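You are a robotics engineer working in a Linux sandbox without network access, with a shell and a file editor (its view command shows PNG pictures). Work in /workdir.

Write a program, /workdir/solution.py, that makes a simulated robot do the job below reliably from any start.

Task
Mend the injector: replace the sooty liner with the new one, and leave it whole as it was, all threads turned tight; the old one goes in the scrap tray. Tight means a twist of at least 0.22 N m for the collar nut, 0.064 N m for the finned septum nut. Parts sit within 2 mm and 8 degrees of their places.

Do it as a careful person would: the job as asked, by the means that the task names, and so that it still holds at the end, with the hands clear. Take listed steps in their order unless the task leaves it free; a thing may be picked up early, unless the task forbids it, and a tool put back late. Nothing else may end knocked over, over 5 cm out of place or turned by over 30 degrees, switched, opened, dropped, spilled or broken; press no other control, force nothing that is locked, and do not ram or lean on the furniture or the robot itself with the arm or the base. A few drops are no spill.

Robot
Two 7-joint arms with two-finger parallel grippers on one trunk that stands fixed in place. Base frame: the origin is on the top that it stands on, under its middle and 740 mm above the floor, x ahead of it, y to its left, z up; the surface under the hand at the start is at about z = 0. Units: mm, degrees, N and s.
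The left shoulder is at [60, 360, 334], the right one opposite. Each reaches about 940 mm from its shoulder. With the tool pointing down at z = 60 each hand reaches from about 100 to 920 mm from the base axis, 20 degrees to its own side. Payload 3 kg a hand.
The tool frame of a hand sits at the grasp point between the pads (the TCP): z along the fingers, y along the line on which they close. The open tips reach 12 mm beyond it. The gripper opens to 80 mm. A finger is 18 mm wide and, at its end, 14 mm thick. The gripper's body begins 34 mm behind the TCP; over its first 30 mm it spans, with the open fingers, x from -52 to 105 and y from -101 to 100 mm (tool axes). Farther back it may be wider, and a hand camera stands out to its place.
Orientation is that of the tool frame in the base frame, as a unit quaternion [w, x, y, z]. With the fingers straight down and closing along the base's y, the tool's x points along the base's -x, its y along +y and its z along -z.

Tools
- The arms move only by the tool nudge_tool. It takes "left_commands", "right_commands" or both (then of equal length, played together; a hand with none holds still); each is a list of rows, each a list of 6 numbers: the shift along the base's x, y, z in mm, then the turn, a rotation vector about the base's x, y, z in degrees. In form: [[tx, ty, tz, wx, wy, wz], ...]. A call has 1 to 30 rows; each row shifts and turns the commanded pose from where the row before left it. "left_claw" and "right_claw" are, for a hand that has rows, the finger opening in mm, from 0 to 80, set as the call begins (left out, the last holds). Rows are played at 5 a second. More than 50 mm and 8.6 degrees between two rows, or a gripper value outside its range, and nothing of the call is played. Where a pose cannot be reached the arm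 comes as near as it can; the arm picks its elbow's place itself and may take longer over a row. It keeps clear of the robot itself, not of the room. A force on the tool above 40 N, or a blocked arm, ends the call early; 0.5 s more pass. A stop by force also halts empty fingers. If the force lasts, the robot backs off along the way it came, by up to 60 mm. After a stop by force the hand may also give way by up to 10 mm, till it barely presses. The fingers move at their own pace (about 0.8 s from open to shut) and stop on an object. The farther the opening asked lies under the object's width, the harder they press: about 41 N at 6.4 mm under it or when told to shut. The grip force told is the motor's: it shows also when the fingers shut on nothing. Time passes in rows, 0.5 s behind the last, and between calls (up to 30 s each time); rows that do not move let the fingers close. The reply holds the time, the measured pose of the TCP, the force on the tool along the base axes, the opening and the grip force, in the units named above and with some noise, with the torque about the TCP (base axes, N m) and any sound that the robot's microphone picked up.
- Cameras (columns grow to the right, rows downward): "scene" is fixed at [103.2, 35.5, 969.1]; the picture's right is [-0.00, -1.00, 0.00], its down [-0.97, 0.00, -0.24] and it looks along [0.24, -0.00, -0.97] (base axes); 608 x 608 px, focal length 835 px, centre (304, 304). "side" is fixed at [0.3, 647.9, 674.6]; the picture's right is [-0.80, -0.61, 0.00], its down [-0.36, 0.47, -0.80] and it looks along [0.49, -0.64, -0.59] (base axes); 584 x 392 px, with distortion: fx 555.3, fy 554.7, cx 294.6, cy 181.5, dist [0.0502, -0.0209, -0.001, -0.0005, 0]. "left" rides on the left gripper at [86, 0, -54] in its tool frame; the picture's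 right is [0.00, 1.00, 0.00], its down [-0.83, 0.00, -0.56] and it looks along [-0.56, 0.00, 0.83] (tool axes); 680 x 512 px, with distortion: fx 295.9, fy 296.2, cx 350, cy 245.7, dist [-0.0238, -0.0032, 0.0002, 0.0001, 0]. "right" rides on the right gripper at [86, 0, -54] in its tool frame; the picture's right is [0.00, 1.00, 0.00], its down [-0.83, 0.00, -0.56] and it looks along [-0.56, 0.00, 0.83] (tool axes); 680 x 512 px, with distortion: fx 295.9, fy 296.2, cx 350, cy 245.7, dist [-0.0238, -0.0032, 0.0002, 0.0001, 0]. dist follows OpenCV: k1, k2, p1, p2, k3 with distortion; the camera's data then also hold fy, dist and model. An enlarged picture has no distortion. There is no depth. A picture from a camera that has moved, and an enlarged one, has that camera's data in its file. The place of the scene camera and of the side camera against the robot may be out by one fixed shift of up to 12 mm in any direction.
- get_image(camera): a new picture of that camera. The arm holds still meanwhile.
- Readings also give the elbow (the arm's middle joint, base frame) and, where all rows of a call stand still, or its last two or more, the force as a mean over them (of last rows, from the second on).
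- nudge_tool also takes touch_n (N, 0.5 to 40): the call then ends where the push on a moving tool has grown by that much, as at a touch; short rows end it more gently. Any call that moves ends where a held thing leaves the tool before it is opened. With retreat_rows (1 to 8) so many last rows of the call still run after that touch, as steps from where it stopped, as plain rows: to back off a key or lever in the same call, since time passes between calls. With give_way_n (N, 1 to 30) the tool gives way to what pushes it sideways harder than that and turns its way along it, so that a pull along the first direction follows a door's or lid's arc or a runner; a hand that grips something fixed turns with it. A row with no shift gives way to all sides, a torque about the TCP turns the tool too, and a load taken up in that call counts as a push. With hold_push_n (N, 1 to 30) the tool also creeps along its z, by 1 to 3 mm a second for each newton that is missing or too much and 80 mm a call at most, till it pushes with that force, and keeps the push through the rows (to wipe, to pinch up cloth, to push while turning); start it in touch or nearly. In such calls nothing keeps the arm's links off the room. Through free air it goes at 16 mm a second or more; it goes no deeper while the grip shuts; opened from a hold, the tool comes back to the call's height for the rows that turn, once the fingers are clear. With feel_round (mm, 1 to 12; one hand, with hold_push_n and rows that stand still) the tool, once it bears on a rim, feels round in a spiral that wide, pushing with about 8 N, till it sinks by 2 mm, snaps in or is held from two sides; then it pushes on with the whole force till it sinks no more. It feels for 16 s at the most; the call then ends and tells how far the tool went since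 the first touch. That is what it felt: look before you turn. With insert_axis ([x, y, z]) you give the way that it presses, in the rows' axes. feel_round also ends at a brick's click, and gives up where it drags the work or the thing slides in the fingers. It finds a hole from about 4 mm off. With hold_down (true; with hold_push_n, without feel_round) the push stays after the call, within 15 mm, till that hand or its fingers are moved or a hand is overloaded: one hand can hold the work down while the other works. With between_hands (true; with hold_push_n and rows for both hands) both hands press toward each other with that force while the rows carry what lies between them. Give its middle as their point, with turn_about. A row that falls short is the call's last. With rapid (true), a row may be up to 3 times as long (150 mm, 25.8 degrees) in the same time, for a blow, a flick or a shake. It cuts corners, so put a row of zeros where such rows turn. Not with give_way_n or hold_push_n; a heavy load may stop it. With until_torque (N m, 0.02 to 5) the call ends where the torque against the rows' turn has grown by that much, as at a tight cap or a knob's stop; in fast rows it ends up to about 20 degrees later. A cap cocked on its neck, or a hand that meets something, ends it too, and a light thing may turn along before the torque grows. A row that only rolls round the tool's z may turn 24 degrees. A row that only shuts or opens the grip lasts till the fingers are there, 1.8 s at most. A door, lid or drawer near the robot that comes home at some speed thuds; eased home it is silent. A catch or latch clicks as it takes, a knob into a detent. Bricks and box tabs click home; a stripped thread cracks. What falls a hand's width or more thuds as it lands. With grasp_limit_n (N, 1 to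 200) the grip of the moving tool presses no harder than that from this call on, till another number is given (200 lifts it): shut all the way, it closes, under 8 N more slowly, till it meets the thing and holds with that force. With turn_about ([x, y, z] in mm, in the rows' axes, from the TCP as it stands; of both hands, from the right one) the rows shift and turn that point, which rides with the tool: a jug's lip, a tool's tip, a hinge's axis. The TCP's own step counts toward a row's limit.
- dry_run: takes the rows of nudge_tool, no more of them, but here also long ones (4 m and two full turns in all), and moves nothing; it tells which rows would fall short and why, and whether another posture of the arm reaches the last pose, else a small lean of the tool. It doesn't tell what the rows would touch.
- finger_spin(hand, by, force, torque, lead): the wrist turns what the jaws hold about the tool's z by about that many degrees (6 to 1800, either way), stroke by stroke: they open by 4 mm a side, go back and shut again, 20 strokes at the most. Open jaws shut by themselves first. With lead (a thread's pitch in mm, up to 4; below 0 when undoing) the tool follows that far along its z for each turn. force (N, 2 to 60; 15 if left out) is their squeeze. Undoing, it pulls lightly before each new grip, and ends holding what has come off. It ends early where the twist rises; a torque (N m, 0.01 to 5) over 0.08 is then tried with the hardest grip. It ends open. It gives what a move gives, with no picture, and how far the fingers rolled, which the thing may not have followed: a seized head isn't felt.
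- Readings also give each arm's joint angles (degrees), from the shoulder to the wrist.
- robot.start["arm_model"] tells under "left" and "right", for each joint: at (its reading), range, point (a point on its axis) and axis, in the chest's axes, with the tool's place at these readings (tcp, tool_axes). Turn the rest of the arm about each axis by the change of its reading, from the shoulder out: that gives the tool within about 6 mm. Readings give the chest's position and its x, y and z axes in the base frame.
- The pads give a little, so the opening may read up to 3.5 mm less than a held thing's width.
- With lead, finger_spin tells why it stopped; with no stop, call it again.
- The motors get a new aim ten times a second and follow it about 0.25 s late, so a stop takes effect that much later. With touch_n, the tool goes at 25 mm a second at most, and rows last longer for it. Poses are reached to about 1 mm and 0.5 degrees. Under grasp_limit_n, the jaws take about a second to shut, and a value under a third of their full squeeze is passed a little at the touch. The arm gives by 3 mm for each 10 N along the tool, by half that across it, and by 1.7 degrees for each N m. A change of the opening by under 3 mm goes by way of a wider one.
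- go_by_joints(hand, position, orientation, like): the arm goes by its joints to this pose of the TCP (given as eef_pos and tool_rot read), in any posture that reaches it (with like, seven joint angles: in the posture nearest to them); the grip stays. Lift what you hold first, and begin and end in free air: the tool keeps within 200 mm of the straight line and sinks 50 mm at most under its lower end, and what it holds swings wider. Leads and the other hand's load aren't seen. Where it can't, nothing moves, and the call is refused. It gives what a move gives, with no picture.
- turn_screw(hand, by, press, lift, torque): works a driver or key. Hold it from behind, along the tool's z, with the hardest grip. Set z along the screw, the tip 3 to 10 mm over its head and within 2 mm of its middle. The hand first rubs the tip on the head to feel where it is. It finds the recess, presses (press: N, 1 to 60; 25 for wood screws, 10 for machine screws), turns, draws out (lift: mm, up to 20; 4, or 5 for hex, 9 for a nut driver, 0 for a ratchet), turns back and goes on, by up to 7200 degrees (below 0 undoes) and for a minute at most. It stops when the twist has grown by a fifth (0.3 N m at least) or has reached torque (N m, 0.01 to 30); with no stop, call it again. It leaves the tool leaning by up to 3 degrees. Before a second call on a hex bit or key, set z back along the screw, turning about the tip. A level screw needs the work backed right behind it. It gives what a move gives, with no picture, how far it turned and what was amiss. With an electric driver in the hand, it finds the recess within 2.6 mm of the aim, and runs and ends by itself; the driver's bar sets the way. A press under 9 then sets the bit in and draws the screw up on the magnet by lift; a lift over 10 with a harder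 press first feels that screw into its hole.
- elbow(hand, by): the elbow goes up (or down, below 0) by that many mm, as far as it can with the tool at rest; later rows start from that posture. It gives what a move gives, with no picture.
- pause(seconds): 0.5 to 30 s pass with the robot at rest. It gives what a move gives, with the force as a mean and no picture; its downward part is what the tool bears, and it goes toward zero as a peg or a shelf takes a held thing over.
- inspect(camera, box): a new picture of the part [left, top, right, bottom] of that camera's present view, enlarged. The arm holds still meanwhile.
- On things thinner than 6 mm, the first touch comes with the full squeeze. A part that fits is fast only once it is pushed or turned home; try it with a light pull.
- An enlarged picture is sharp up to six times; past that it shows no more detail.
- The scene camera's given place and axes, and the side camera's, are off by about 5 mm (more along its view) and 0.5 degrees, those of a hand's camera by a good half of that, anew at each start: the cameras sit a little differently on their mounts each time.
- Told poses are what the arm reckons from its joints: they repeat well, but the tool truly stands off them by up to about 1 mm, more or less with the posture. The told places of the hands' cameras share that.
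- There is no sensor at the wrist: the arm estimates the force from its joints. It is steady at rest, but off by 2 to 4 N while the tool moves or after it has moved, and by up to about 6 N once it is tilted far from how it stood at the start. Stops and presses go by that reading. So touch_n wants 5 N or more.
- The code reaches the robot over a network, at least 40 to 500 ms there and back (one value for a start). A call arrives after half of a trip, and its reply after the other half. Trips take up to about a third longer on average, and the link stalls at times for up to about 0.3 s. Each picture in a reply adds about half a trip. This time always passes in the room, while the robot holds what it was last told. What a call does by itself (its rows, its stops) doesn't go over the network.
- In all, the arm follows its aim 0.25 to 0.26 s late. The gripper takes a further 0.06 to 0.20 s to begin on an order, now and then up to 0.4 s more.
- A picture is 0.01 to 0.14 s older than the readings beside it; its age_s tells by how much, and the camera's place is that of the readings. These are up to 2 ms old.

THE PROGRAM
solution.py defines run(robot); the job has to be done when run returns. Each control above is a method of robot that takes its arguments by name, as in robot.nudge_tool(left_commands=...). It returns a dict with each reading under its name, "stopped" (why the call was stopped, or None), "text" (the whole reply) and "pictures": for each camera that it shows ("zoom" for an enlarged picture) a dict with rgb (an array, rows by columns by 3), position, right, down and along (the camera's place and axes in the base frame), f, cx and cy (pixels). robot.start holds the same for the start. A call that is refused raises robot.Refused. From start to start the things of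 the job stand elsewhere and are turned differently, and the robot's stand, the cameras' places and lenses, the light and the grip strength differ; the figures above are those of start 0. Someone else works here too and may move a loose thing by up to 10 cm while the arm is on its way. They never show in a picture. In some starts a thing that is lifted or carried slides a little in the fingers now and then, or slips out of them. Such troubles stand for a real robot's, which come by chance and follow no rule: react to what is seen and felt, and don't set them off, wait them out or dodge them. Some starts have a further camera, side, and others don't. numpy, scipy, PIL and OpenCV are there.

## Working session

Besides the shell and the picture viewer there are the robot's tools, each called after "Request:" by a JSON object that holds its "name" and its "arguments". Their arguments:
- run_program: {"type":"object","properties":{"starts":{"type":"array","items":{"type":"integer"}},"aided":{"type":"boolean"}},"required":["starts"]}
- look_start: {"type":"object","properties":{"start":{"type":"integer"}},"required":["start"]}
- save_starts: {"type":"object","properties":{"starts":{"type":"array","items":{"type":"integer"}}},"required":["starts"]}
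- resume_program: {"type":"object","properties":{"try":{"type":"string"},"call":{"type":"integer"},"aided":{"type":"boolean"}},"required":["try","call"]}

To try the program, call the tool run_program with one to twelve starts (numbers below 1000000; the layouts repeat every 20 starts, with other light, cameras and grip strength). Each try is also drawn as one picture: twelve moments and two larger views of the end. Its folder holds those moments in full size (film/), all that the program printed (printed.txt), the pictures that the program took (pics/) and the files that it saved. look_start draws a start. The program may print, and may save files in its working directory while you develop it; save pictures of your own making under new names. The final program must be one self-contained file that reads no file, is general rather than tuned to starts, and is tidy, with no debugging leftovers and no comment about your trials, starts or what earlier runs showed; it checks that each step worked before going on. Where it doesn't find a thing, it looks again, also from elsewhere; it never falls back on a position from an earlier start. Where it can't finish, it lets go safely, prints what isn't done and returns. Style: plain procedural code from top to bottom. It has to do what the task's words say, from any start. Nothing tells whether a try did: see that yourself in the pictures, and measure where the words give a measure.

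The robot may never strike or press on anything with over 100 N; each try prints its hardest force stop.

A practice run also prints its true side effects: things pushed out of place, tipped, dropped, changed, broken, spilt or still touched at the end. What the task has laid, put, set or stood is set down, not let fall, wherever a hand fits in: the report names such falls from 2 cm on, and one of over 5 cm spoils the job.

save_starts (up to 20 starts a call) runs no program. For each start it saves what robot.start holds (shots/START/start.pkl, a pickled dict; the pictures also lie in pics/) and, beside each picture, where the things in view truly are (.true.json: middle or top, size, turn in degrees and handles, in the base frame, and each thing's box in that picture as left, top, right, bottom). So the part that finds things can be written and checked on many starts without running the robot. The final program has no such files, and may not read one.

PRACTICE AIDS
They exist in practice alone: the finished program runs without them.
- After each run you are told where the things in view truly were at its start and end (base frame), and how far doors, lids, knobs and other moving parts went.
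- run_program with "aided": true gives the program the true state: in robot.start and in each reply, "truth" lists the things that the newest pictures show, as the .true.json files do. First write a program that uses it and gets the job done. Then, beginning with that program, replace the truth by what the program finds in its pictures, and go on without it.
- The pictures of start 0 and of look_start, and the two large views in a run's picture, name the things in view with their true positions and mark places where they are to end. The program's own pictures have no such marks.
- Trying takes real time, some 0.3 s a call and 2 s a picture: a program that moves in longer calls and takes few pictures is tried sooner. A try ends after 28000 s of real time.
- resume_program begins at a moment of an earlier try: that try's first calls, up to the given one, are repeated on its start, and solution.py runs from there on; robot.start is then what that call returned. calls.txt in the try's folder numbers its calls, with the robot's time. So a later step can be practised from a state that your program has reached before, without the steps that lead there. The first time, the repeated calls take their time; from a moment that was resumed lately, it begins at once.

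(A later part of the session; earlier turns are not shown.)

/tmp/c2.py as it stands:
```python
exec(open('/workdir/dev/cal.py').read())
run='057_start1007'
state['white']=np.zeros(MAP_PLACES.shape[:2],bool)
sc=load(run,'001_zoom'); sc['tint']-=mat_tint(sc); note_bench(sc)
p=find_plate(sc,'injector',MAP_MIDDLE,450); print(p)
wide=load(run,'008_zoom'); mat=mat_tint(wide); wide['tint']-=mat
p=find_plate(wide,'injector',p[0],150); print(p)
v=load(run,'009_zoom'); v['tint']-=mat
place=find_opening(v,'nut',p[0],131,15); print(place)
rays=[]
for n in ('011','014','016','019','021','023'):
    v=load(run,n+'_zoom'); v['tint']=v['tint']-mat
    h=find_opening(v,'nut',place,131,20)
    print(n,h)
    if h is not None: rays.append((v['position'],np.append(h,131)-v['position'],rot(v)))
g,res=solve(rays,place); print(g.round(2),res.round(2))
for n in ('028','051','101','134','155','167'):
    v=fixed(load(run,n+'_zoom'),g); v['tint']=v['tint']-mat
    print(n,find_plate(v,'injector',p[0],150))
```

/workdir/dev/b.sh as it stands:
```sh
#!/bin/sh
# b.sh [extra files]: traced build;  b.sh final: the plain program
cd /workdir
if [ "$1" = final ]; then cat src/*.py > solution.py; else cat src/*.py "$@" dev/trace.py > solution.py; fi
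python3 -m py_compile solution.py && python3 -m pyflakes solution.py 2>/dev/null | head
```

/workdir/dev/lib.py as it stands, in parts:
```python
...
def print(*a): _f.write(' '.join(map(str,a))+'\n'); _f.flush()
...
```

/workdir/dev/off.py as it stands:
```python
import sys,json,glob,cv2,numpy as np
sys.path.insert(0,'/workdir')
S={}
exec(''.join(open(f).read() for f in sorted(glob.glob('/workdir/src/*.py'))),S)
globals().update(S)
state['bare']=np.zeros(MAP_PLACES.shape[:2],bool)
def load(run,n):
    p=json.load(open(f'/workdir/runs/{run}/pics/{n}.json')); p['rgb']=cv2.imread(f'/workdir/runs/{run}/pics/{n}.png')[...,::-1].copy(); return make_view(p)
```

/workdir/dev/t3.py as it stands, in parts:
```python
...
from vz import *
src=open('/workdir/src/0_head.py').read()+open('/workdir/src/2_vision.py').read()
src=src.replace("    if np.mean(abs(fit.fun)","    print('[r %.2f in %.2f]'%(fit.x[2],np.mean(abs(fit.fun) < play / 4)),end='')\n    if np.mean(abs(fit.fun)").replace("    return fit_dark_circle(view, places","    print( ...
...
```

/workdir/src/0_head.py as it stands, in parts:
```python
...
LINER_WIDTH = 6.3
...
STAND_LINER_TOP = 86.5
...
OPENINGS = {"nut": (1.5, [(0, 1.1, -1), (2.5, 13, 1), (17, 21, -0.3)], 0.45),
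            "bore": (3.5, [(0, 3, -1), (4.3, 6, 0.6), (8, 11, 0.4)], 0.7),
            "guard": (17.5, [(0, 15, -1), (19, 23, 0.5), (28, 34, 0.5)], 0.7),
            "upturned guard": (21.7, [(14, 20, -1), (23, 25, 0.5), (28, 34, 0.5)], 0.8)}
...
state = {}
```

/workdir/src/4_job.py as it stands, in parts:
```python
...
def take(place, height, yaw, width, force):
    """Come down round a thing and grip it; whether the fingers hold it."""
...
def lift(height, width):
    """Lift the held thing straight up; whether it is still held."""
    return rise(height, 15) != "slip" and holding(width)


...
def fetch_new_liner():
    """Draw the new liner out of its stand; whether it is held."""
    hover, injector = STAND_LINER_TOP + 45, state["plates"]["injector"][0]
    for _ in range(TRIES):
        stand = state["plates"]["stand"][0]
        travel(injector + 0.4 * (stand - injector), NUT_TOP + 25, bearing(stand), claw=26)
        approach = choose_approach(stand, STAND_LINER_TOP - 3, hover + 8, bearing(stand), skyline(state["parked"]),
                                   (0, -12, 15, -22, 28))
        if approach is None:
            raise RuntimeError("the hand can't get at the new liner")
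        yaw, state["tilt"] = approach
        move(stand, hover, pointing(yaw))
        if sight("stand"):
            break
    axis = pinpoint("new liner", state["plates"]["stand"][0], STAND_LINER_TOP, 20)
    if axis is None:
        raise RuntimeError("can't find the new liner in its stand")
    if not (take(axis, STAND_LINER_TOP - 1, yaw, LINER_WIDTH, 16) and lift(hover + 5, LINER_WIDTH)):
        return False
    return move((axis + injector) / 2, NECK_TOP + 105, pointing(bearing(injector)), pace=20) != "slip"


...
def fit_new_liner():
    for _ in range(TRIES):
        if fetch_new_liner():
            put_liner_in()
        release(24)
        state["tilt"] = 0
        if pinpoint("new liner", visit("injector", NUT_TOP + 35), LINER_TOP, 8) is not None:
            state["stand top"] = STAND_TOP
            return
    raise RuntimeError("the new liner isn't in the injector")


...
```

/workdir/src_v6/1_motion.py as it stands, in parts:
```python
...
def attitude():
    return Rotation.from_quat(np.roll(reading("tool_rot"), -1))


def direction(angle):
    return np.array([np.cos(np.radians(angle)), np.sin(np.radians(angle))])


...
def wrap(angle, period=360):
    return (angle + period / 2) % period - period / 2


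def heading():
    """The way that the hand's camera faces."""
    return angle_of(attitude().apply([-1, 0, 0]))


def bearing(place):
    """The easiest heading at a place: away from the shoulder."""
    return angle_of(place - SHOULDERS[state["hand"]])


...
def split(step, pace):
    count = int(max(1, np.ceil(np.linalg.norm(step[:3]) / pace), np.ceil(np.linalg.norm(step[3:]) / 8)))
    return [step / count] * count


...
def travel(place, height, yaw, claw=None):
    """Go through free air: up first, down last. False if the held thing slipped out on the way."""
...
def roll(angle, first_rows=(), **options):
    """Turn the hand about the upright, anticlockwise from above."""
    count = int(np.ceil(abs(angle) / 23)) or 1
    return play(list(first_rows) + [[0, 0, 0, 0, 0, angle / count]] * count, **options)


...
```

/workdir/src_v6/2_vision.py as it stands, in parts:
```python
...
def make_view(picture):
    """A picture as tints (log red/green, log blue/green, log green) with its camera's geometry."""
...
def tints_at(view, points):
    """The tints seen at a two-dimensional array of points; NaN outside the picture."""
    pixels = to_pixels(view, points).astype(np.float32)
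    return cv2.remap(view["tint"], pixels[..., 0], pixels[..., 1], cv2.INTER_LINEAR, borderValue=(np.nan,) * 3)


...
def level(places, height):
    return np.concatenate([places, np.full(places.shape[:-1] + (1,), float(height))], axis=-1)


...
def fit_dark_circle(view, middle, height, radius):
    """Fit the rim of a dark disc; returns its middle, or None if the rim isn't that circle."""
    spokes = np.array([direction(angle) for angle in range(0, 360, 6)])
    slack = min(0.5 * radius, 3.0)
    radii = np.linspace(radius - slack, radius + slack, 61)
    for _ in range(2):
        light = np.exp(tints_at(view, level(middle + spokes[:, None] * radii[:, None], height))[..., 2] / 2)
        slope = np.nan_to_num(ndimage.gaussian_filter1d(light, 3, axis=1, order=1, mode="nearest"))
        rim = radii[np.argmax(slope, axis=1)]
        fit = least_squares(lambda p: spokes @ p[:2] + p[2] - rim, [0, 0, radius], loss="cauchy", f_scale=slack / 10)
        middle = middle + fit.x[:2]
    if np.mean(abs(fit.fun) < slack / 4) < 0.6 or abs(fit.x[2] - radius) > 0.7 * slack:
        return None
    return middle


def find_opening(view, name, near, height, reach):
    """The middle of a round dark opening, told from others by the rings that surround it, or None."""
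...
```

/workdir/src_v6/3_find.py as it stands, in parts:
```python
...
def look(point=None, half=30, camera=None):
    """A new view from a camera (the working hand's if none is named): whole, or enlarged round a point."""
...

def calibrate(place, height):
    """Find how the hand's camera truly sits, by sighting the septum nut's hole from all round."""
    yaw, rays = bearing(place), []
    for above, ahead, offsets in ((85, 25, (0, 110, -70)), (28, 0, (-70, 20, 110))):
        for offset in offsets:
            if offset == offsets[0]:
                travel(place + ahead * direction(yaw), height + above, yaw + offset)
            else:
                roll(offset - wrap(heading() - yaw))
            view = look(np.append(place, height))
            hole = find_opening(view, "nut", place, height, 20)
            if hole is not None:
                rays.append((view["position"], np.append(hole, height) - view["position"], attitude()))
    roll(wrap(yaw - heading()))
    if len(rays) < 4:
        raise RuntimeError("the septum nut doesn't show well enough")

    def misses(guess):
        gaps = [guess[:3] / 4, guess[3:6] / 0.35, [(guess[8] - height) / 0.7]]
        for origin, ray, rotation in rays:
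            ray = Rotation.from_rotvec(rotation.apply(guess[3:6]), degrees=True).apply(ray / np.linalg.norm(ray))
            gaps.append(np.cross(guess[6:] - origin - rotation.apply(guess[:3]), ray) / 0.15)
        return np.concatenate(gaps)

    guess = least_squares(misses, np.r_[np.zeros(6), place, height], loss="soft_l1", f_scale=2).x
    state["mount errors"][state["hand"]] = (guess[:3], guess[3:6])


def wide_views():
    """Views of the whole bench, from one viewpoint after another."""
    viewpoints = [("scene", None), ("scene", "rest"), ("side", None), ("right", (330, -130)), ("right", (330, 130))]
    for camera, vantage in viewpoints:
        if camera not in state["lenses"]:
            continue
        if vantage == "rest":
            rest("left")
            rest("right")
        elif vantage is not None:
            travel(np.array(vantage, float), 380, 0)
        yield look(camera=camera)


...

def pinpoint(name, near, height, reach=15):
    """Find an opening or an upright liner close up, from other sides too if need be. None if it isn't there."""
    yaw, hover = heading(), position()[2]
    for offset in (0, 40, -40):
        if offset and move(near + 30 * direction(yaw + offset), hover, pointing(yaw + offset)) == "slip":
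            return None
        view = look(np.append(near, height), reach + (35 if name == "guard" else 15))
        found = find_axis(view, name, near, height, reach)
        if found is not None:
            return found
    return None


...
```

View /tmp/cal.png

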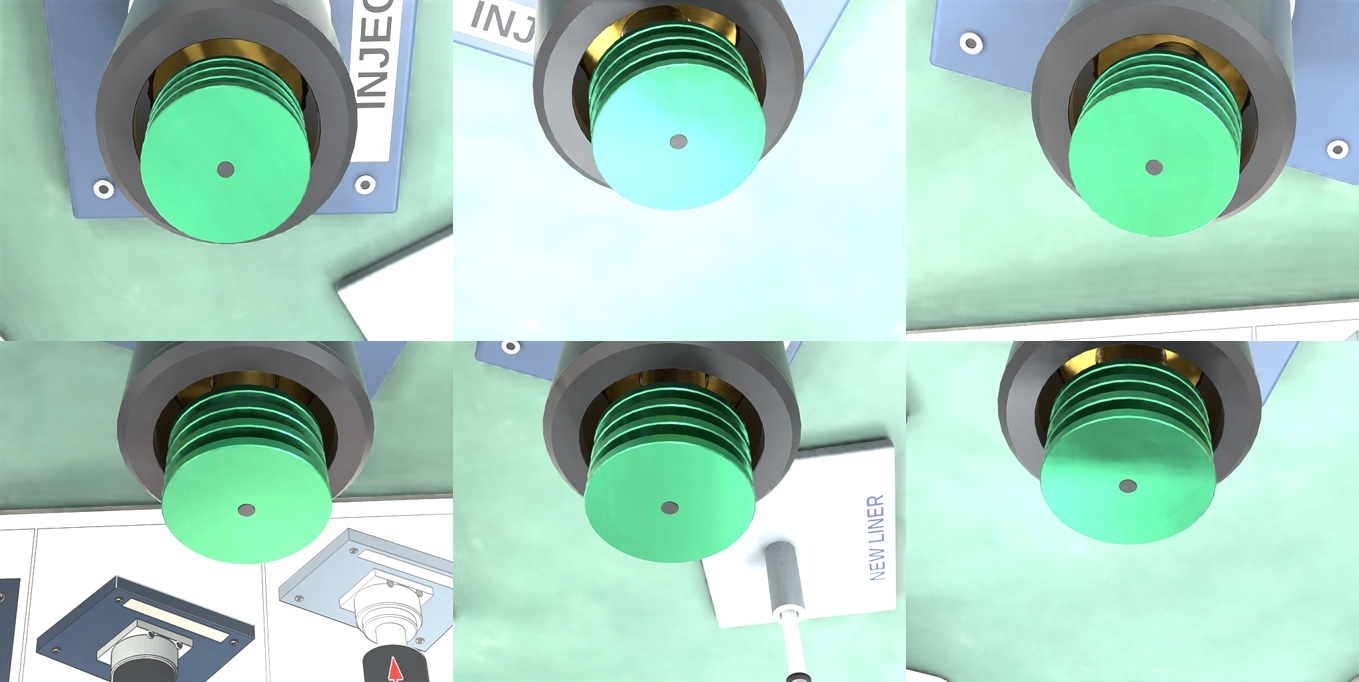

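```bash
cd /workdir; cat dev/trace.py; sed -n 1,45p runs/058_start1007/log.txt | cut -c1-200
```

```text
# ================= development trace (not part of the program)
import pickle as _pk, time as _tm, traceback as _tb
_f=open('log.txt','w'); _P=[]; _S={}; _N=[globals().get('_N0',0)]; _D=[0]
def _w(*a): _f.write(' '*_D[0]+' '.join(map(str,a))+'\n'); _f.flush()
def _s(x):
    if isinstance(x,dict): return 'view' if 'tint' in x else '{..}'
    if isinstance(x,np.ndarray): return str(np.round(x,2).tolist()) if x.size<7 else 'arr'
    if isinstance(x,(tuple,list)): return '('+','.join(_s(y) for y in x[:4])+')'
    if isinstance(x,(float,np.floating)): return '%.2f'%x
    if isinstance(x,Rotation): return 'R'
    return str(x)
_call=call
def call(control,**kw):
    _S[_N[0]]=_pk.dumps({k:(np.packbits(v) if k in('bare','white') else v) for k,v in state.items() if k not in('robot','reading')})
    r=_call(control,**kw); _N[0]+=1; h=state['hand']
    if control=='inspect':
        p=r['pictures']['zoom']; q={k:v for k,v in p.items() if k!='rgb'}; q['png']=cv2.imencode('.png',p['rgb'][:,:,::-1])[1]
        _P.append(dict(n=_N[0],camera=kw['camera'],pic=q,reading={k:v for k,v in state['reading'].items() if k.startswith(h)},truth=r.get('truth'),hand=h,mats=dict(state['mats']),err=dict(state['mount errors'])))
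        _w('#%d pic%d %s %s'%(_N[0],len(_P)-1,kw['camera'],kw['box']))
    elif control=='dry_run': _w('#%d dry'%_N[0],r['text'][:150])
    else:
        ex=[l for l in r['text'].split('\n') if not l.startswith(('t:','left_','right_','chest','head pan')) and 'joints allow' not in l and 'stops so far' not in l and l!=r['stopped']]
        rows=np.array(kw.get(h+'_commands',[[0]*6]))
        o={k.replace(h+'_',''):(round(v,1) if isinstance(v,float) else v) for k,v in kw.items() if 'commands' not in k}
        _w('#%d t=%s %s %s%s -> p=%s y=%.1f j=%s F=%s Tz=%s o=%s g=%s %s %s'%(_N[0],r.get('t'),h[0],np.round(rows.sum(0)[[0,1,2,5]],1).tolist(),o or '',reading('eef_pos'),heading(),np.round(reading('joint angles')).astype(int).tolist(),reading('wrist_force'),reading('ft_torque')[2],reading('opening'),reading('gripper_force'),('STOP:'+r['stopped'][11:90]) if r['stopped'] else '',ex or ''))
    return r
def _wrap(name):
    fn=globals()[name]
    def g(*a,**k):
        big=name not in _SMALL
        if big: _w('>',name,*[_s(x) for x in a]); _D[0]+=1
        try: r=fn(*a,**k)
        except Exception as e:
            if big: _D[0]-=1
            _w('!',name,repr(e)); raise
        if big: _D[0]-=1
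        if r is not None or not big: _w('<',name,*([] if big else [_s(x) for x in a]),'=',_s(r))
        if name=='calibrate': _w('CAL',_s(state['mount errors'][state['hand']]))
        return r
    globals()[name]=g
_SMALL='best_grip find_plate find_opening find_band find_patch guard_shows hanging_tip find_rod '.split()
for _n in _SMALL+'get_ready calibrate survey take_guard_off take_head_off scrap_old_liner fit_new_liner fit_head tighten_collar tighten_septum_nut fit_guard take park fetch enter feel_nut stroke lay_in_tray in_tray liner_in_hand fetch_new_liner put_liner_in put_head_on put_guard_on let_go choose_spot choose_approach seat_keys spun_tight recover_guard stand_guard_up right_guard examine_guard set_down find_parked transfer move_into_the_open'.split()+globals().get('_MORE',[]):
    if _n in globals(): _wrap(_n)
_run=run
def run(robot):
    try: _run(robot)
    except Exception: _w(_tb.format_exc()); print(_tb.format_exc()[-600:])
    finally: _pk.dump(_P,open('log.pkl','wb')); _pk.dump(_S,open('states.pkl','wb'))
> get_ready
 > survey (injector,stand,tray)
  #1 pic0 scene [0, 0, 608, 608]
  < find_plate view injector [300.0, 0.0] 450 = ([331.0, 118.0],62.00)
  < find_plate view stand [300.0, 0.0] 450 = ([300.0, 282.0],92.00)
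  < find_plate view tray [300.0, 0.0] 450 = ([288.0, -92.0],99.00)
 #2 t=2.5 l [0.0, 0.0, 131.4, 0.0] -> p=[521.7, 405.4, 420.6] y=0.1 j=[-6, -17, 0, 124, 0, 73, -6] F=[-0.6, 0.4, -0.5] Tz=0.0 o=80.0 g=0.1  
 #3 t=4.0 l [-121.7, 84.6, -0.6, 20.8] -> p=[399.8, 490.1, 419.0] y=20.9 j=[-15, -36, -5, 140, -3, 76, 3] F=[-0.5, 0.5, 0.1] Tz=0.0 o=80.0 g=0.1  
 #4 t=4.8 r [0.0, 0.0, 0.0, 0.0] -> p=[557.7, -52.6, 343.6] y=0.0 j=[27, 6, 5, 109, 0, 65, 32] F=[0.7, 0.6, 1.3] Tz=0.01 o=80.0 g=0.0  
 #5 t=7.1 r [-204.5, 209.7, 0.0, 60.4] -> p=[352.8, 157.1, 344.0] y=60.7 j=[41, 8, 21, 107, -3, 66, 2] F=[2.3, 1.6, -0.2] Tz=-0.05 o=80.0 g=0.1  
 #6 t=8.5 r [0.4, 0.0, -128.0, -0.2] -> p=[353.8, 157.5, 215.3] y=60.0 j=[41, 17, 20, 116, -7, 49, 5] F=[2.5, 0.4, 1.0] Tz=0.05 o=80.0 g=0.0  
 #7 pic1 right [0, 0, 680, 512]
 < find_plate view injector [331.0, 118.0] 150 = ([326.0, 116.0],62.00)
 #8 pic2 right [268, 76, 442, 207]
 < find_opening view nut [326.0, 116.0] 131 15 = [324.99, 113.61]
 > calibrate [324.99, 113.61] 131
  #9 t=9.8 r [-16.6, -22.1, 0.7, 0.8] -> p=[337.4, 135.3, 216.4] y=60.8 j=[40, 12, 21, 122, -6, 46, 4] F=[0.5, 1.8, -1.7] Tz=-0.08 o=80.0 g=0.1  
  #10 pic3 right [271, 131, 428, 250]
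  < find_opening view nut [324.99, 113.61] 131 20 = [325.16, 113.59]
  #11 t=11.5 r [0.0, 0.0, 0.0, 109.9] -> p=[337.0, 135.3, 216.3] y=171.4 j=[28, 14, 34, 122, -10, 47, -104] F=[0.0, 1.3, -0.4] Tz=-0.04 o=80.0 g=0.0  
  #12 pic4 right [320, 194, 459, 299]
  < find_opening view nut [324.99, 113.61] 131 20 = [329.75, 114.12]
  #13 t=13.8 r [0.0, 0.0, 0.0, -180.6] -> p=[337.9, 135.2, 215.9] y=-10.4 j=[46, 12, 15, 122, -4, 47, 74] F=[0.0, 1.5, -0.6] Tz=0.0 o=80.0 g=0.0  
  #14 pic5 right [230, 164, 379, 276]
  < find_opening view nut [324.99, 113.61] 131 20 = [324.64, 116.73]
  #15 t=15.0 r [-12.9, -21.6, -56.9, 1.2] -> p=[323.8, 113.3, 159.6] y=-8.4 j=[46, 14, 15, 129, -6, 38, 73] F=[1.4, 2.3, 1.2] Tz=0.03 o=80.0 g=0.1  
  #16 pic6 right [249, 236, 449, 386]
  < find_opening view nut [324.99, 113.61] 131 20 = [325.42, 116.78]
  #17 t=16.5 r [0.0, 0.0, 0.0, 89.1] -> p=[324.3, 113.5, 159.9] y=81.1 j=[36, 15, 25, 129, -10, 38, -13] F=[2.0, 1.0, 0.8] Tz=-0.09 o=80.0 g=0.0  
  #18 pic7 right [246, 233, 446, 384]
  < find_opening view nut [324.99, 113.61] 131 20 = [326.35, 113.1]
  #19 t=18.1 r [0.0, 0.0, 0.0, 89.7] -> p=[325.0, 113.7, 159.7] y=170.9 j=[22, 18, 38, 128, -17, 39, -98] F=[0.6, 2.4, 0.5] Tz=-0.16 o=80.0 g=0.0  
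  #20 pic8 right [248, 233, 448, 384]
  < find_opening view nut [324.99, 113.61] 131 20 = [329.66, 114.5]
  #21 t=19.8 r [0.0, 0.0, 0.0, -110.2] -> p=[324.3, 113.1, 159.7] y=59.5 j=[39, 15, 22, 129, -9, 38, 8] F=[0.1, 2.1, 0.1] Tz=0.02 o=80.0 g=0.1  
 CAL ([-3.6, -0.85, 0.93],[0.11, 0.1, -0.18])
> take_guard_off
 #22 t=20.6 r [0.0, 0.0, 31.3, 0.0] -> p=[323.7, 113.7, 191.4] y=60.1 j=[38, 11, 23, 128, -7, 42, 6] F=[1.0, 1.3, -0.9] Tz=-0.02 o=80.0 g=0.1  
 #23 t=21.4 r [16.9, 28.5, -0.4, 0.7] -> p=[341.7, 141.7, 190.8] y=61.0 j=[39, 16, 22, 121, -9, 45, 6] F=[0.2, 1.5, 0.1] Tz=-0.04 o=80.0 g=0.1  
 #24 pic9 right [0, 0, 680, 512]
 < find_plate view injector [326.0, 116.0] 150 = ([327.0, 116.0],62.00)
 #25 pic10 right [257, 137, 443, 277]
 < find_opening view nut [327.0, 116.0] 131 15 = [327.35, 115.86]
 > choose_spot guard
  #26 dry every row is in reach
```

```bash
cd /workdir; nproc; cat > dev/replay_open.py <<'EOF'
"""Replay the logged find_opening calls with the present source."""
import re,pickle,sys,glob,multiprocessing as mp
exec(open('/workdir/dev/off.py').read())
cv2.setNumThreads(1)
def view_of(P):
    p=dict(P['pic']); p['rgb']=cv2.imdecode(p['png'],1)[...,::-1].copy(); v=make_view(p)
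    return v
def one(d):
    try: P=pickle.load(open(d+'/log.pkl','rb'))
    except Exception: return []
    out=[]; cur=None; mats={}
    for q in P: mats.update(q['mats'])
    for l in open(d+'/log.txt'):
        m=re.search(r'#\d+ pic(\d+)',l)
        if m: cur=int(m.group(1)); continue
        m=re.search(r'< find_opening view (.*?) \[(.*?), (.*?)\] (\S+) (\S+) = (.*)',l)
        if not m: continue
        q=P[cur]; v=view_of(q); v['tint']-=mats[q['camera']]
        if q['camera'] in q['err']:
            R=Rotation.from_quat(np.roll(q['reading'][q['hand']+'_tool_rot'],-1)); s,t=q['err'][q['camera']]
            v['position']+=R.apply(s); v['axes']=Rotation.from_rotvec(R.apply(t),degrees=True).apply(v['axes'])
        name=m.group(1); near=np.array([float(m.group(2)),float(m.group(3))]); h=float(m.group(4)); reach=float(m.group(5))
        old=None if m.group(6)=='None' else np.array(eval(m.group(6)))
        new=find_opening(v,name,near,h,reach)
        wide=find_opening(v,name,near,h,20) if reach<20 else new
        c=None
        if old is not None:
            r=OPENINGS[name][0]; slack=min(.5*r,3); sp=np.array([direction(a) for a in range(0,360,6)])
            t=tints_at(v,level(old+sp[:,None]*np.array([r-slack,r+slack])[:,None],h))[...,2]
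            c=np.nanmedian(t[:,1]-t[:,0])
        out.append((d.split('/')[-1],cur,name,old,new,wide,c,near))
    return out
if __name__=='__main__':
    ds=[d for n in sys.argv[1:] for d in sorted(glob.glob(f'/workdir/runs/{n}_start*'))]
    with mp.Pool() as pool: R=[x for r in pool.map(one,ds) for x in r]
    pickle.dump(R,open('/tmp/open.pkl','wb'))
    for name in OPENINGS:
        rs=[r for r in R if r[2]==name]; cs=np.array([r[6] for r in rs if r[6] is not None])
        if not len(cs): continue
        off=np.array([np.linalg.norm(r[3]-r[7]) for r in rs if r[3] is not None])
        print(name,len(rs),'none',sum(r[3] is None for r in rs),'contrast',np.percentile(cs,[0,1,5,50,100]).round(2),'off',np.percentile(off,[50,95,100]).round(1))
    for r in R:
        for k,lab in ((4,'new'),(5,'wide')):
            if (r[3] is None)!=(r[k] is None) or (r[3] is not None and np.linalg.norm(r[3]-r[k])>0.3): print(lab,r[0],r[1],r[2],r[3],r[k],r[6])
    for r in sorted([r for r in R if r[6] is not None],key=lambda r:r[6])[:12]: print('low',r[0],r[1],r[2],round(r[6],2))
EOF
time python3 dev/replay_open.py 038 046 048 054 055 056 058 2>&1 | tail -50
```

```text
2
nut 1045 none 0 contrast [0.36 0.55 0.63 0.74 0.94] off [ 1.3  5.7 12.3]
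bore 74 none 0 contrast [2.23 2.33 2.51 2.98 3.33] off [2.5 4.1 5.5]
guard 200 none 33 contrast [0.9  1.1  1.21 1.46 2.07] off [ 0.4  3.2 95.7]
low 056_start747 39 nut 0.36
low 056_start747 3 nut 0.52
low 056_start747 5 nut 0.52
low 056_start747 16 nut 0.52
low 056_start747 35 nut 0.52
low 056_start747 41 nut 0.52
low 056_start747 2 nut 0.52
low 056_start747 14 nut 0.52
low 055_start729 36 nut 0.54
low 056_start747 10 nut 0.54
low 058_start1007 4 nut 0.54
low 038_start612 36 nut 0.57
real	0m34.057s
user	1m0.109s
sys	0m1.900s
```

```bash
cd /workdir; cp -r src src_v7; python3 - <<'EOF'
import re
def sub(f,a,b):
    s=open(f).read(); assert s.count(a)==1,(f,a,s.count(a)); open(f,'w').write(s.replace(a,b))
sub('src/2_vision.py','''    """Fit the rim of a dark disc; returns its middle, or None if the rim isn't that circle."""''',
'''    """Fit the rim of a dark disc; returns its middle, or None if the rim is faint or isn't that circle."""''')
sub('src/2_vision.py','''    if np.mean(abs(fit.fun) < slack / 4) < 0.6 or abs(fit.x[2] - radius) > 0.7 * slack:
''','''    faint = np.mean(light[:, -1] > 1.07 * light[:, 0]) < 0.5
    if faint or np.mean(abs(fit.fun) < slack / 4) < 0.6 or abs(fit.x[2] - radius) > 0.7 * slack:
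''')
s=open('src/3_find.py').read()
a=s.index('def calibrate('); b=s.index('def wide_views(')
s=s[:a]+'''def fit_mount(rays, place, height):
    """Fit the camera's shift and turn, and the point near a place in which its rays then meet."""
    def misses(guess):
        gaps = [guess[:3] / 4, guess[3:6] / 0.35, [(guess[8] - height) / 0.7]]
        for origin, ray, rotation in rays:
            ray = Rotation.from_rotvec(rotation.apply(guess[3:6]), degrees=True).apply(ray / np.linalg.norm(ray))
            gaps.append(np.cross(guess[6:] - origin - rotation.apply(guess[:3]), ray) / 0.15)
        return np.concatenate(gaps)

    return least_squares(misses, np.r_[np.zeros(6), place, height], loss="soft_l1", f_scale=2)


def calibrate(place, height):
    """Find how the hand's camera truly sits, by sighting the septum nut's hole from all round.
    A sighting that doesn't agree with the others is left out."""
    yaw, rays = bearing(place), []
    for above, ahead, offsets in ((85, 25, (0, 110, -70)), (28, 0, (-70, 20, 110))):
        for offset in offsets:
            if offset == offsets[0]:
                travel(place + ahead * direction(yaw), height + above, yaw + offset)
            else:
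                roll(offset - wrap(heading() - yaw))
            view = look(np.append(place, height))
            hole = find_opening(view, "nut", place, height, 20)
            if hole is not None:
                rays.append((view["position"], np.append(hole, height) - view["position"], attitude()))
    roll(wrap(yaw - heading()))
    if len(rays) < 4:
        raise RuntimeError("the septum nut doesn't show well enough")
    fit = fit_mount(rays, place, height)
    if fit.cost > 30:
        fits = [fit_mount(rays[:index] + rays[index + 1:], place, height) for index in range(len(rays))]
        fit = min(fits, key=lambda each: each.cost)
    state["mount errors"][state["hand"]] = (fit.x[:3], fit.x[3:6])


'''+s[b:]
open('src/3_find.py','w').write(s)
sub('src/3_find.py','def pinpoint(name, near, height, reach=15):','def pinpoint(name, near, height, reach=20):')
sub('src/3_find.py','reach + (35 if name == "guard" else 15))','reach + (35 if name == "guard" else 12))')
sub('src/4_job.py','''    axis = pinpoint("new liner", state["plates"]["stand"][0], STAND_LINER_TOP, 20)
    if axis is None:
        raise RuntimeError("can't find the new liner in its stand")
    if not (take(axis, STAND_LINER_TOP - 1, yaw, LINER_WIDTH, 16) and lift(hover + 5, LINER_WIDTH)):
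''','''    axis = pinpoint("new liner", state["plates"]["stand"][0], STAND_LINER_TOP)
    if axis is None or not (take(axis, STAND_LINER_TOP - 1, yaw, LINER_WIDTH, 16) and lift(hover + 5, LINER_WIDTH)):
''')
sub('src/4_job.py','LINER_TOP, 8) is not None:','LINER_TOP, 15) is not None:')
EOF
cat > dev/replay_cal.py <<'EOF'
"""Replay the logged calibrations with the present source."""
exec(open('/workdir/dev/replay_open.py').read().split('def one')[0])
def one(d):
    try: P=pickle.load(open(d+'/log.pkl','rb'))
    except Exception: return []
    out=[]; rays=None
    for l in open(d+'/log.txt'):
        m=re.search(r'> calibrate \[(.*?), (.*?)\]',l)
        if m: rays=[]; place=np.array([float(m.group(1)),float(m.group(2))])
        m=re.search(r'#\d+ pic(\d+)',l)
        if m: cur=int(m.group(1))
        m=re.search(r'< find_opening view nut .* = (\[.*)',l)
        if m and rays is not None:
            q=P[cur]; o=np.array(q['pic']['position'],float); R=Rotation.from_quat(np.roll(q['reading'][q['hand']+'_tool_rot'],-1))
            rays.append((o,np.append(eval(m.group(1)),131)-o,R))
        if 'CAL' in l and rays is not None: out.append((d,rays,place)); rays=None
    return out
ds=[d for n in sys.argv[1:] for d in sorted(glob.glob(f'/workdir/runs/{n}_start*'))]
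C=[x for d in ds for x in one(d)]
fits=[fit_mount(r,p,131) for _,r,p in C]
print(len(C),'cost',np.percentile([f.cost for f in fits],[0,50,90,99,100]).round(1))
def err(a,b):
    w=0
    for z in (50,150):
        p=np.array([0,0,z])-[86,0,-54]
        d=(a[:3]+np.cross(np.radians(a[3:6]),p))-(b[:3]+np.cross(np.radians(b[3:6]),p)); u=p/np.linalg.norm(p)
        w=max(w,np.linalg.norm(d-(d@u)*u))
    return w
rng=np.random.default_rng(0)
for size in (0,1,2,4,8):
    e0=[];e1=[]
    for (d,rays,p),f in list(zip(C,fits))[::2]:
        i=rng.integers(len(rays)); r=list(rays); o,v,R=r[i]; r[i]=(o,v+np.append(size*direction(rng.uniform(0,360)),0),R)
        g=fit_mount(r,p,131); e0.append(err(g.x,f.x))
        if g.cost>30: g=min([fit_mount(r[:k]+r[k+1:],p,131) for k in range(len(r))],key=lambda e:e.cost)
        e1.append(err(g.x,f.x))
    print(size,np.percentile(e0,[50,90,100]).round(2),np.percentile(e1,[50,90,100]).round(2))
EOF
time python3 dev/replay_cal.py 038 046 048 054 055 056 058; python3 /tmp/c2.py; python3 dev/replay_open.py 038 046 048 054 055 056 058 | grep -v ^low
```

```text
74 cost [0.5 2.3 4.  6.4 9.3]
0 [0. 0. 0.] [0. 0. 0.]
1 [0.33 0.52 0.78] [0.33 0.52 0.78]
2 [0.58 1.24 1.54] [0.58 1.24 1.54]
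4 [0.55 2.18 2.91] [0.06 0.17 0.62]
8 [0.83 4.15 9.4 ] [0.08 0.2  0.39]
(array([331., 118.]), 62.0)
(array([325., 116.]), 62.0)
[324.69522455 113.56192788]
011 [325.12657909 113.51937896]
014 None
016 [324.36543908 116.97657286]
019 [325.4181132  116.66387636]
021 [326.20285243 113.26637341]
023 [329.99438522 114.39231288]
[-3.1100e+00 -1.0500e+00  9.8000e-01  1.1000e-01 -1.4000e-01 -2.7000e-01
  3.2746e+02  1.1562e+02  1.3104e+02] [0.11 0.15 0.2  0.11 0.13]
028 (array([327., 116.]), 62.0)
051 (array([329., 117.]), 62.0)
101 (array([328., 118.]), 62.0)
134 None
155 None
167 (array([328., 118.]), 63.0)
nut 1045 none 0 contrast [0.36 0.55 0.63 0.74 0.94] off [ 1.3  5.7 12.3]
bore 74 none 0 contrast [2.23 2.33 2.51 2.98 3.33] off [2.5 4.1 5.5]
guard 200 none 33 contrast [0.9  1.1  1.21 1.46 2.07] off [ 0.4  3.2 95.7]
real	0m21.918s
user	0m21.157s
sys	0m0.842s
```

```bash
cd /workdir; sed -i 's/if fit.cost > 30:/if fit.cost > 12:/' src/3_find.py; sed -i 's/g.cost>30/g.cost>12/' dev/replay_cal.py; diff -r src_v7 src; python3 dev/replay_cal.py 038 046 048 054 055 056 058; awk 'length>120' src/*.py
```

```text
diff -r src_v7/2_vision.py src/2_vision.py
108c108
<     """Fit the rim of a dark disc; returns its middle, or None if the rim isn't that circle."""
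---
>     """Fit the rim of a dark disc; returns its middle, or None if the rim is faint or isn't that circle."""
118c118,119
<     if np.mean(abs(fit.fun) < slack / 4) < 0.6 or abs(fit.x[2] - radius) > 0.7 * slack:
---
>     faint = np.mean(light[:, -1] > 1.07 * light[:, 0]) < 0.5
>     if faint or np.mean(abs(fit.fun) < slack / 4) < 0.6 or abs(fit.x[2] - radius) > 0.7 * slack:
diff -r src_v7/3_find.py src/3_find.py
26a27,38
> def fit_mount(rays, place, height):
>     """Fit the camera's shift and turn, and the point near a place in which its rays then meet."""
>     def misses(guess):
>         gaps = [guess[:3] / 4, guess[3:6] / 0.35, [(guess[8] - height) / 0.7]]
>         for origin, ray, rotation in rays:
>             ray = Rotation.from_rotvec(rotation.apply(guess[3:6]), degrees=True).apply(ray / np.linalg.norm(ray))
>             gaps.append(np.cross(guess[6:] - origin - rotation.apply(guess[:3]), ray) / 0.15)
>         return np.concatenate(gaps)
> 
>     return least_squares(misses, np.r_[np.zeros(6), place, height], loss="soft_l1", f_scale=2)
> 
> 
28c40,41
<     """Find how the hand's camera truly sits, by sighting the septum nut's hole from all round."""
---
>     """Find how the hand's camera truly sits, by sighting the septum nut's hole from all round.
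>     A sighting that doesn't agree with the others is left out."""
43,52c56,60
< 
<     def misses(guess):
<         gaps = [guess[:3] / 4, guess[3:6] / 0.35, [(guess[8] - height) / 0.7]]
<         for origin, ray, rotation in rays:
<             ray = Rotation.from_rotvec(rotation.apply(guess[3:6]), degrees=True).apply(ray / np.linalg.norm(ray))
<             gaps.append(np.cross(guess[6:] - origin - rotation.apply(guess[:3]), ray) / 0.15)
<         return np.concatenate(gaps)
< 
<     guess = least_squares(misses, np.r_[np.zeros(6), place, height], loss="soft_l1", f_scale=2).x
<     state["mount errors"][state["hand"]] = (guess[:3], guess[3:6])
---
>     fit = fit_mount(rays, place, height)
>     if fit.cost > 12:
>         fits = [fit_mount(rays[:index] + rays[index + 1:], place, height) for index in range(len(rays))]
>         fit = min(fits, key=lambda each: each.cost)
>     state["mount errors"][state["hand"]] = (fit.x[:3], fit.x[3:6])
108c116
< def pinpoint(name, near, height, reach=15):
---
> def pinpoint(name, near, height, reach=20):
114c122
<         view = look(np.append(near, height), reach + (35 if name == "guard" else 15))
---
>         view = look(np.append(near, height), reach + (35 if name == "guard" else 12))
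diff -r src_v7/4_job.py src/4_job.py
566,569c566,567
<     axis = pinpoint("new liner", state["plates"]["stand"][0], STAND_LINER_TOP, 20)
<     if axis is None:
<         raise RuntimeError("can't find the new liner in its stand")
<     if not (take(axis, STAND_LINER_TOP - 1, yaw, LINER_WIDTH, 16) and lift(hover + 5, LINER_WIDTH)):
---
>     axis = pinpoint("new liner", state["plates"]["stand"][0], STAND_LINER_TOP)
>     if axis is None or not (take(axis, STAND_LINER_TOP - 1, yaw, LINER_WIDTH, 16) and lift(hover + 5, LINER_WIDTH)):
622c620
<         if pinpoint("new liner", visit("injector", NUT_TOP + 35), LINER_TOP, 8) is not None:
---
>         if pinpoint("new liner", visit("injector", NUT_TOP + 35), LINER_TOP, 15) is not None:
74 cost [0.5 2.3 4.  6.4 9.3]
0 [0. 0. 0.] [0. 0. 0.]
1 [0.33 0.52 0.78] [0.3  0.49 0.78]
2 [0.58 1.24 1.54] [0.07 0.17 0.35]
4 [0.55 2.18 2.91] [0.06 0.17 0.62]
8 [0.83 4.15 9.4 ] [0.08 0.2  0.39]
```

```bash
cd /workdir; dev/b.sh; tail -3 solution.py | cut -c1-100
```

```text
    try: _run(robot)
    except Exception: _w(_tb.format_exc()); print(_tb.format_exc()[-600:])
    finally: _pk.dump(_P,open('log.pkl','wb')); _pk.dump(_S,open('states.pkl','wb'))
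```

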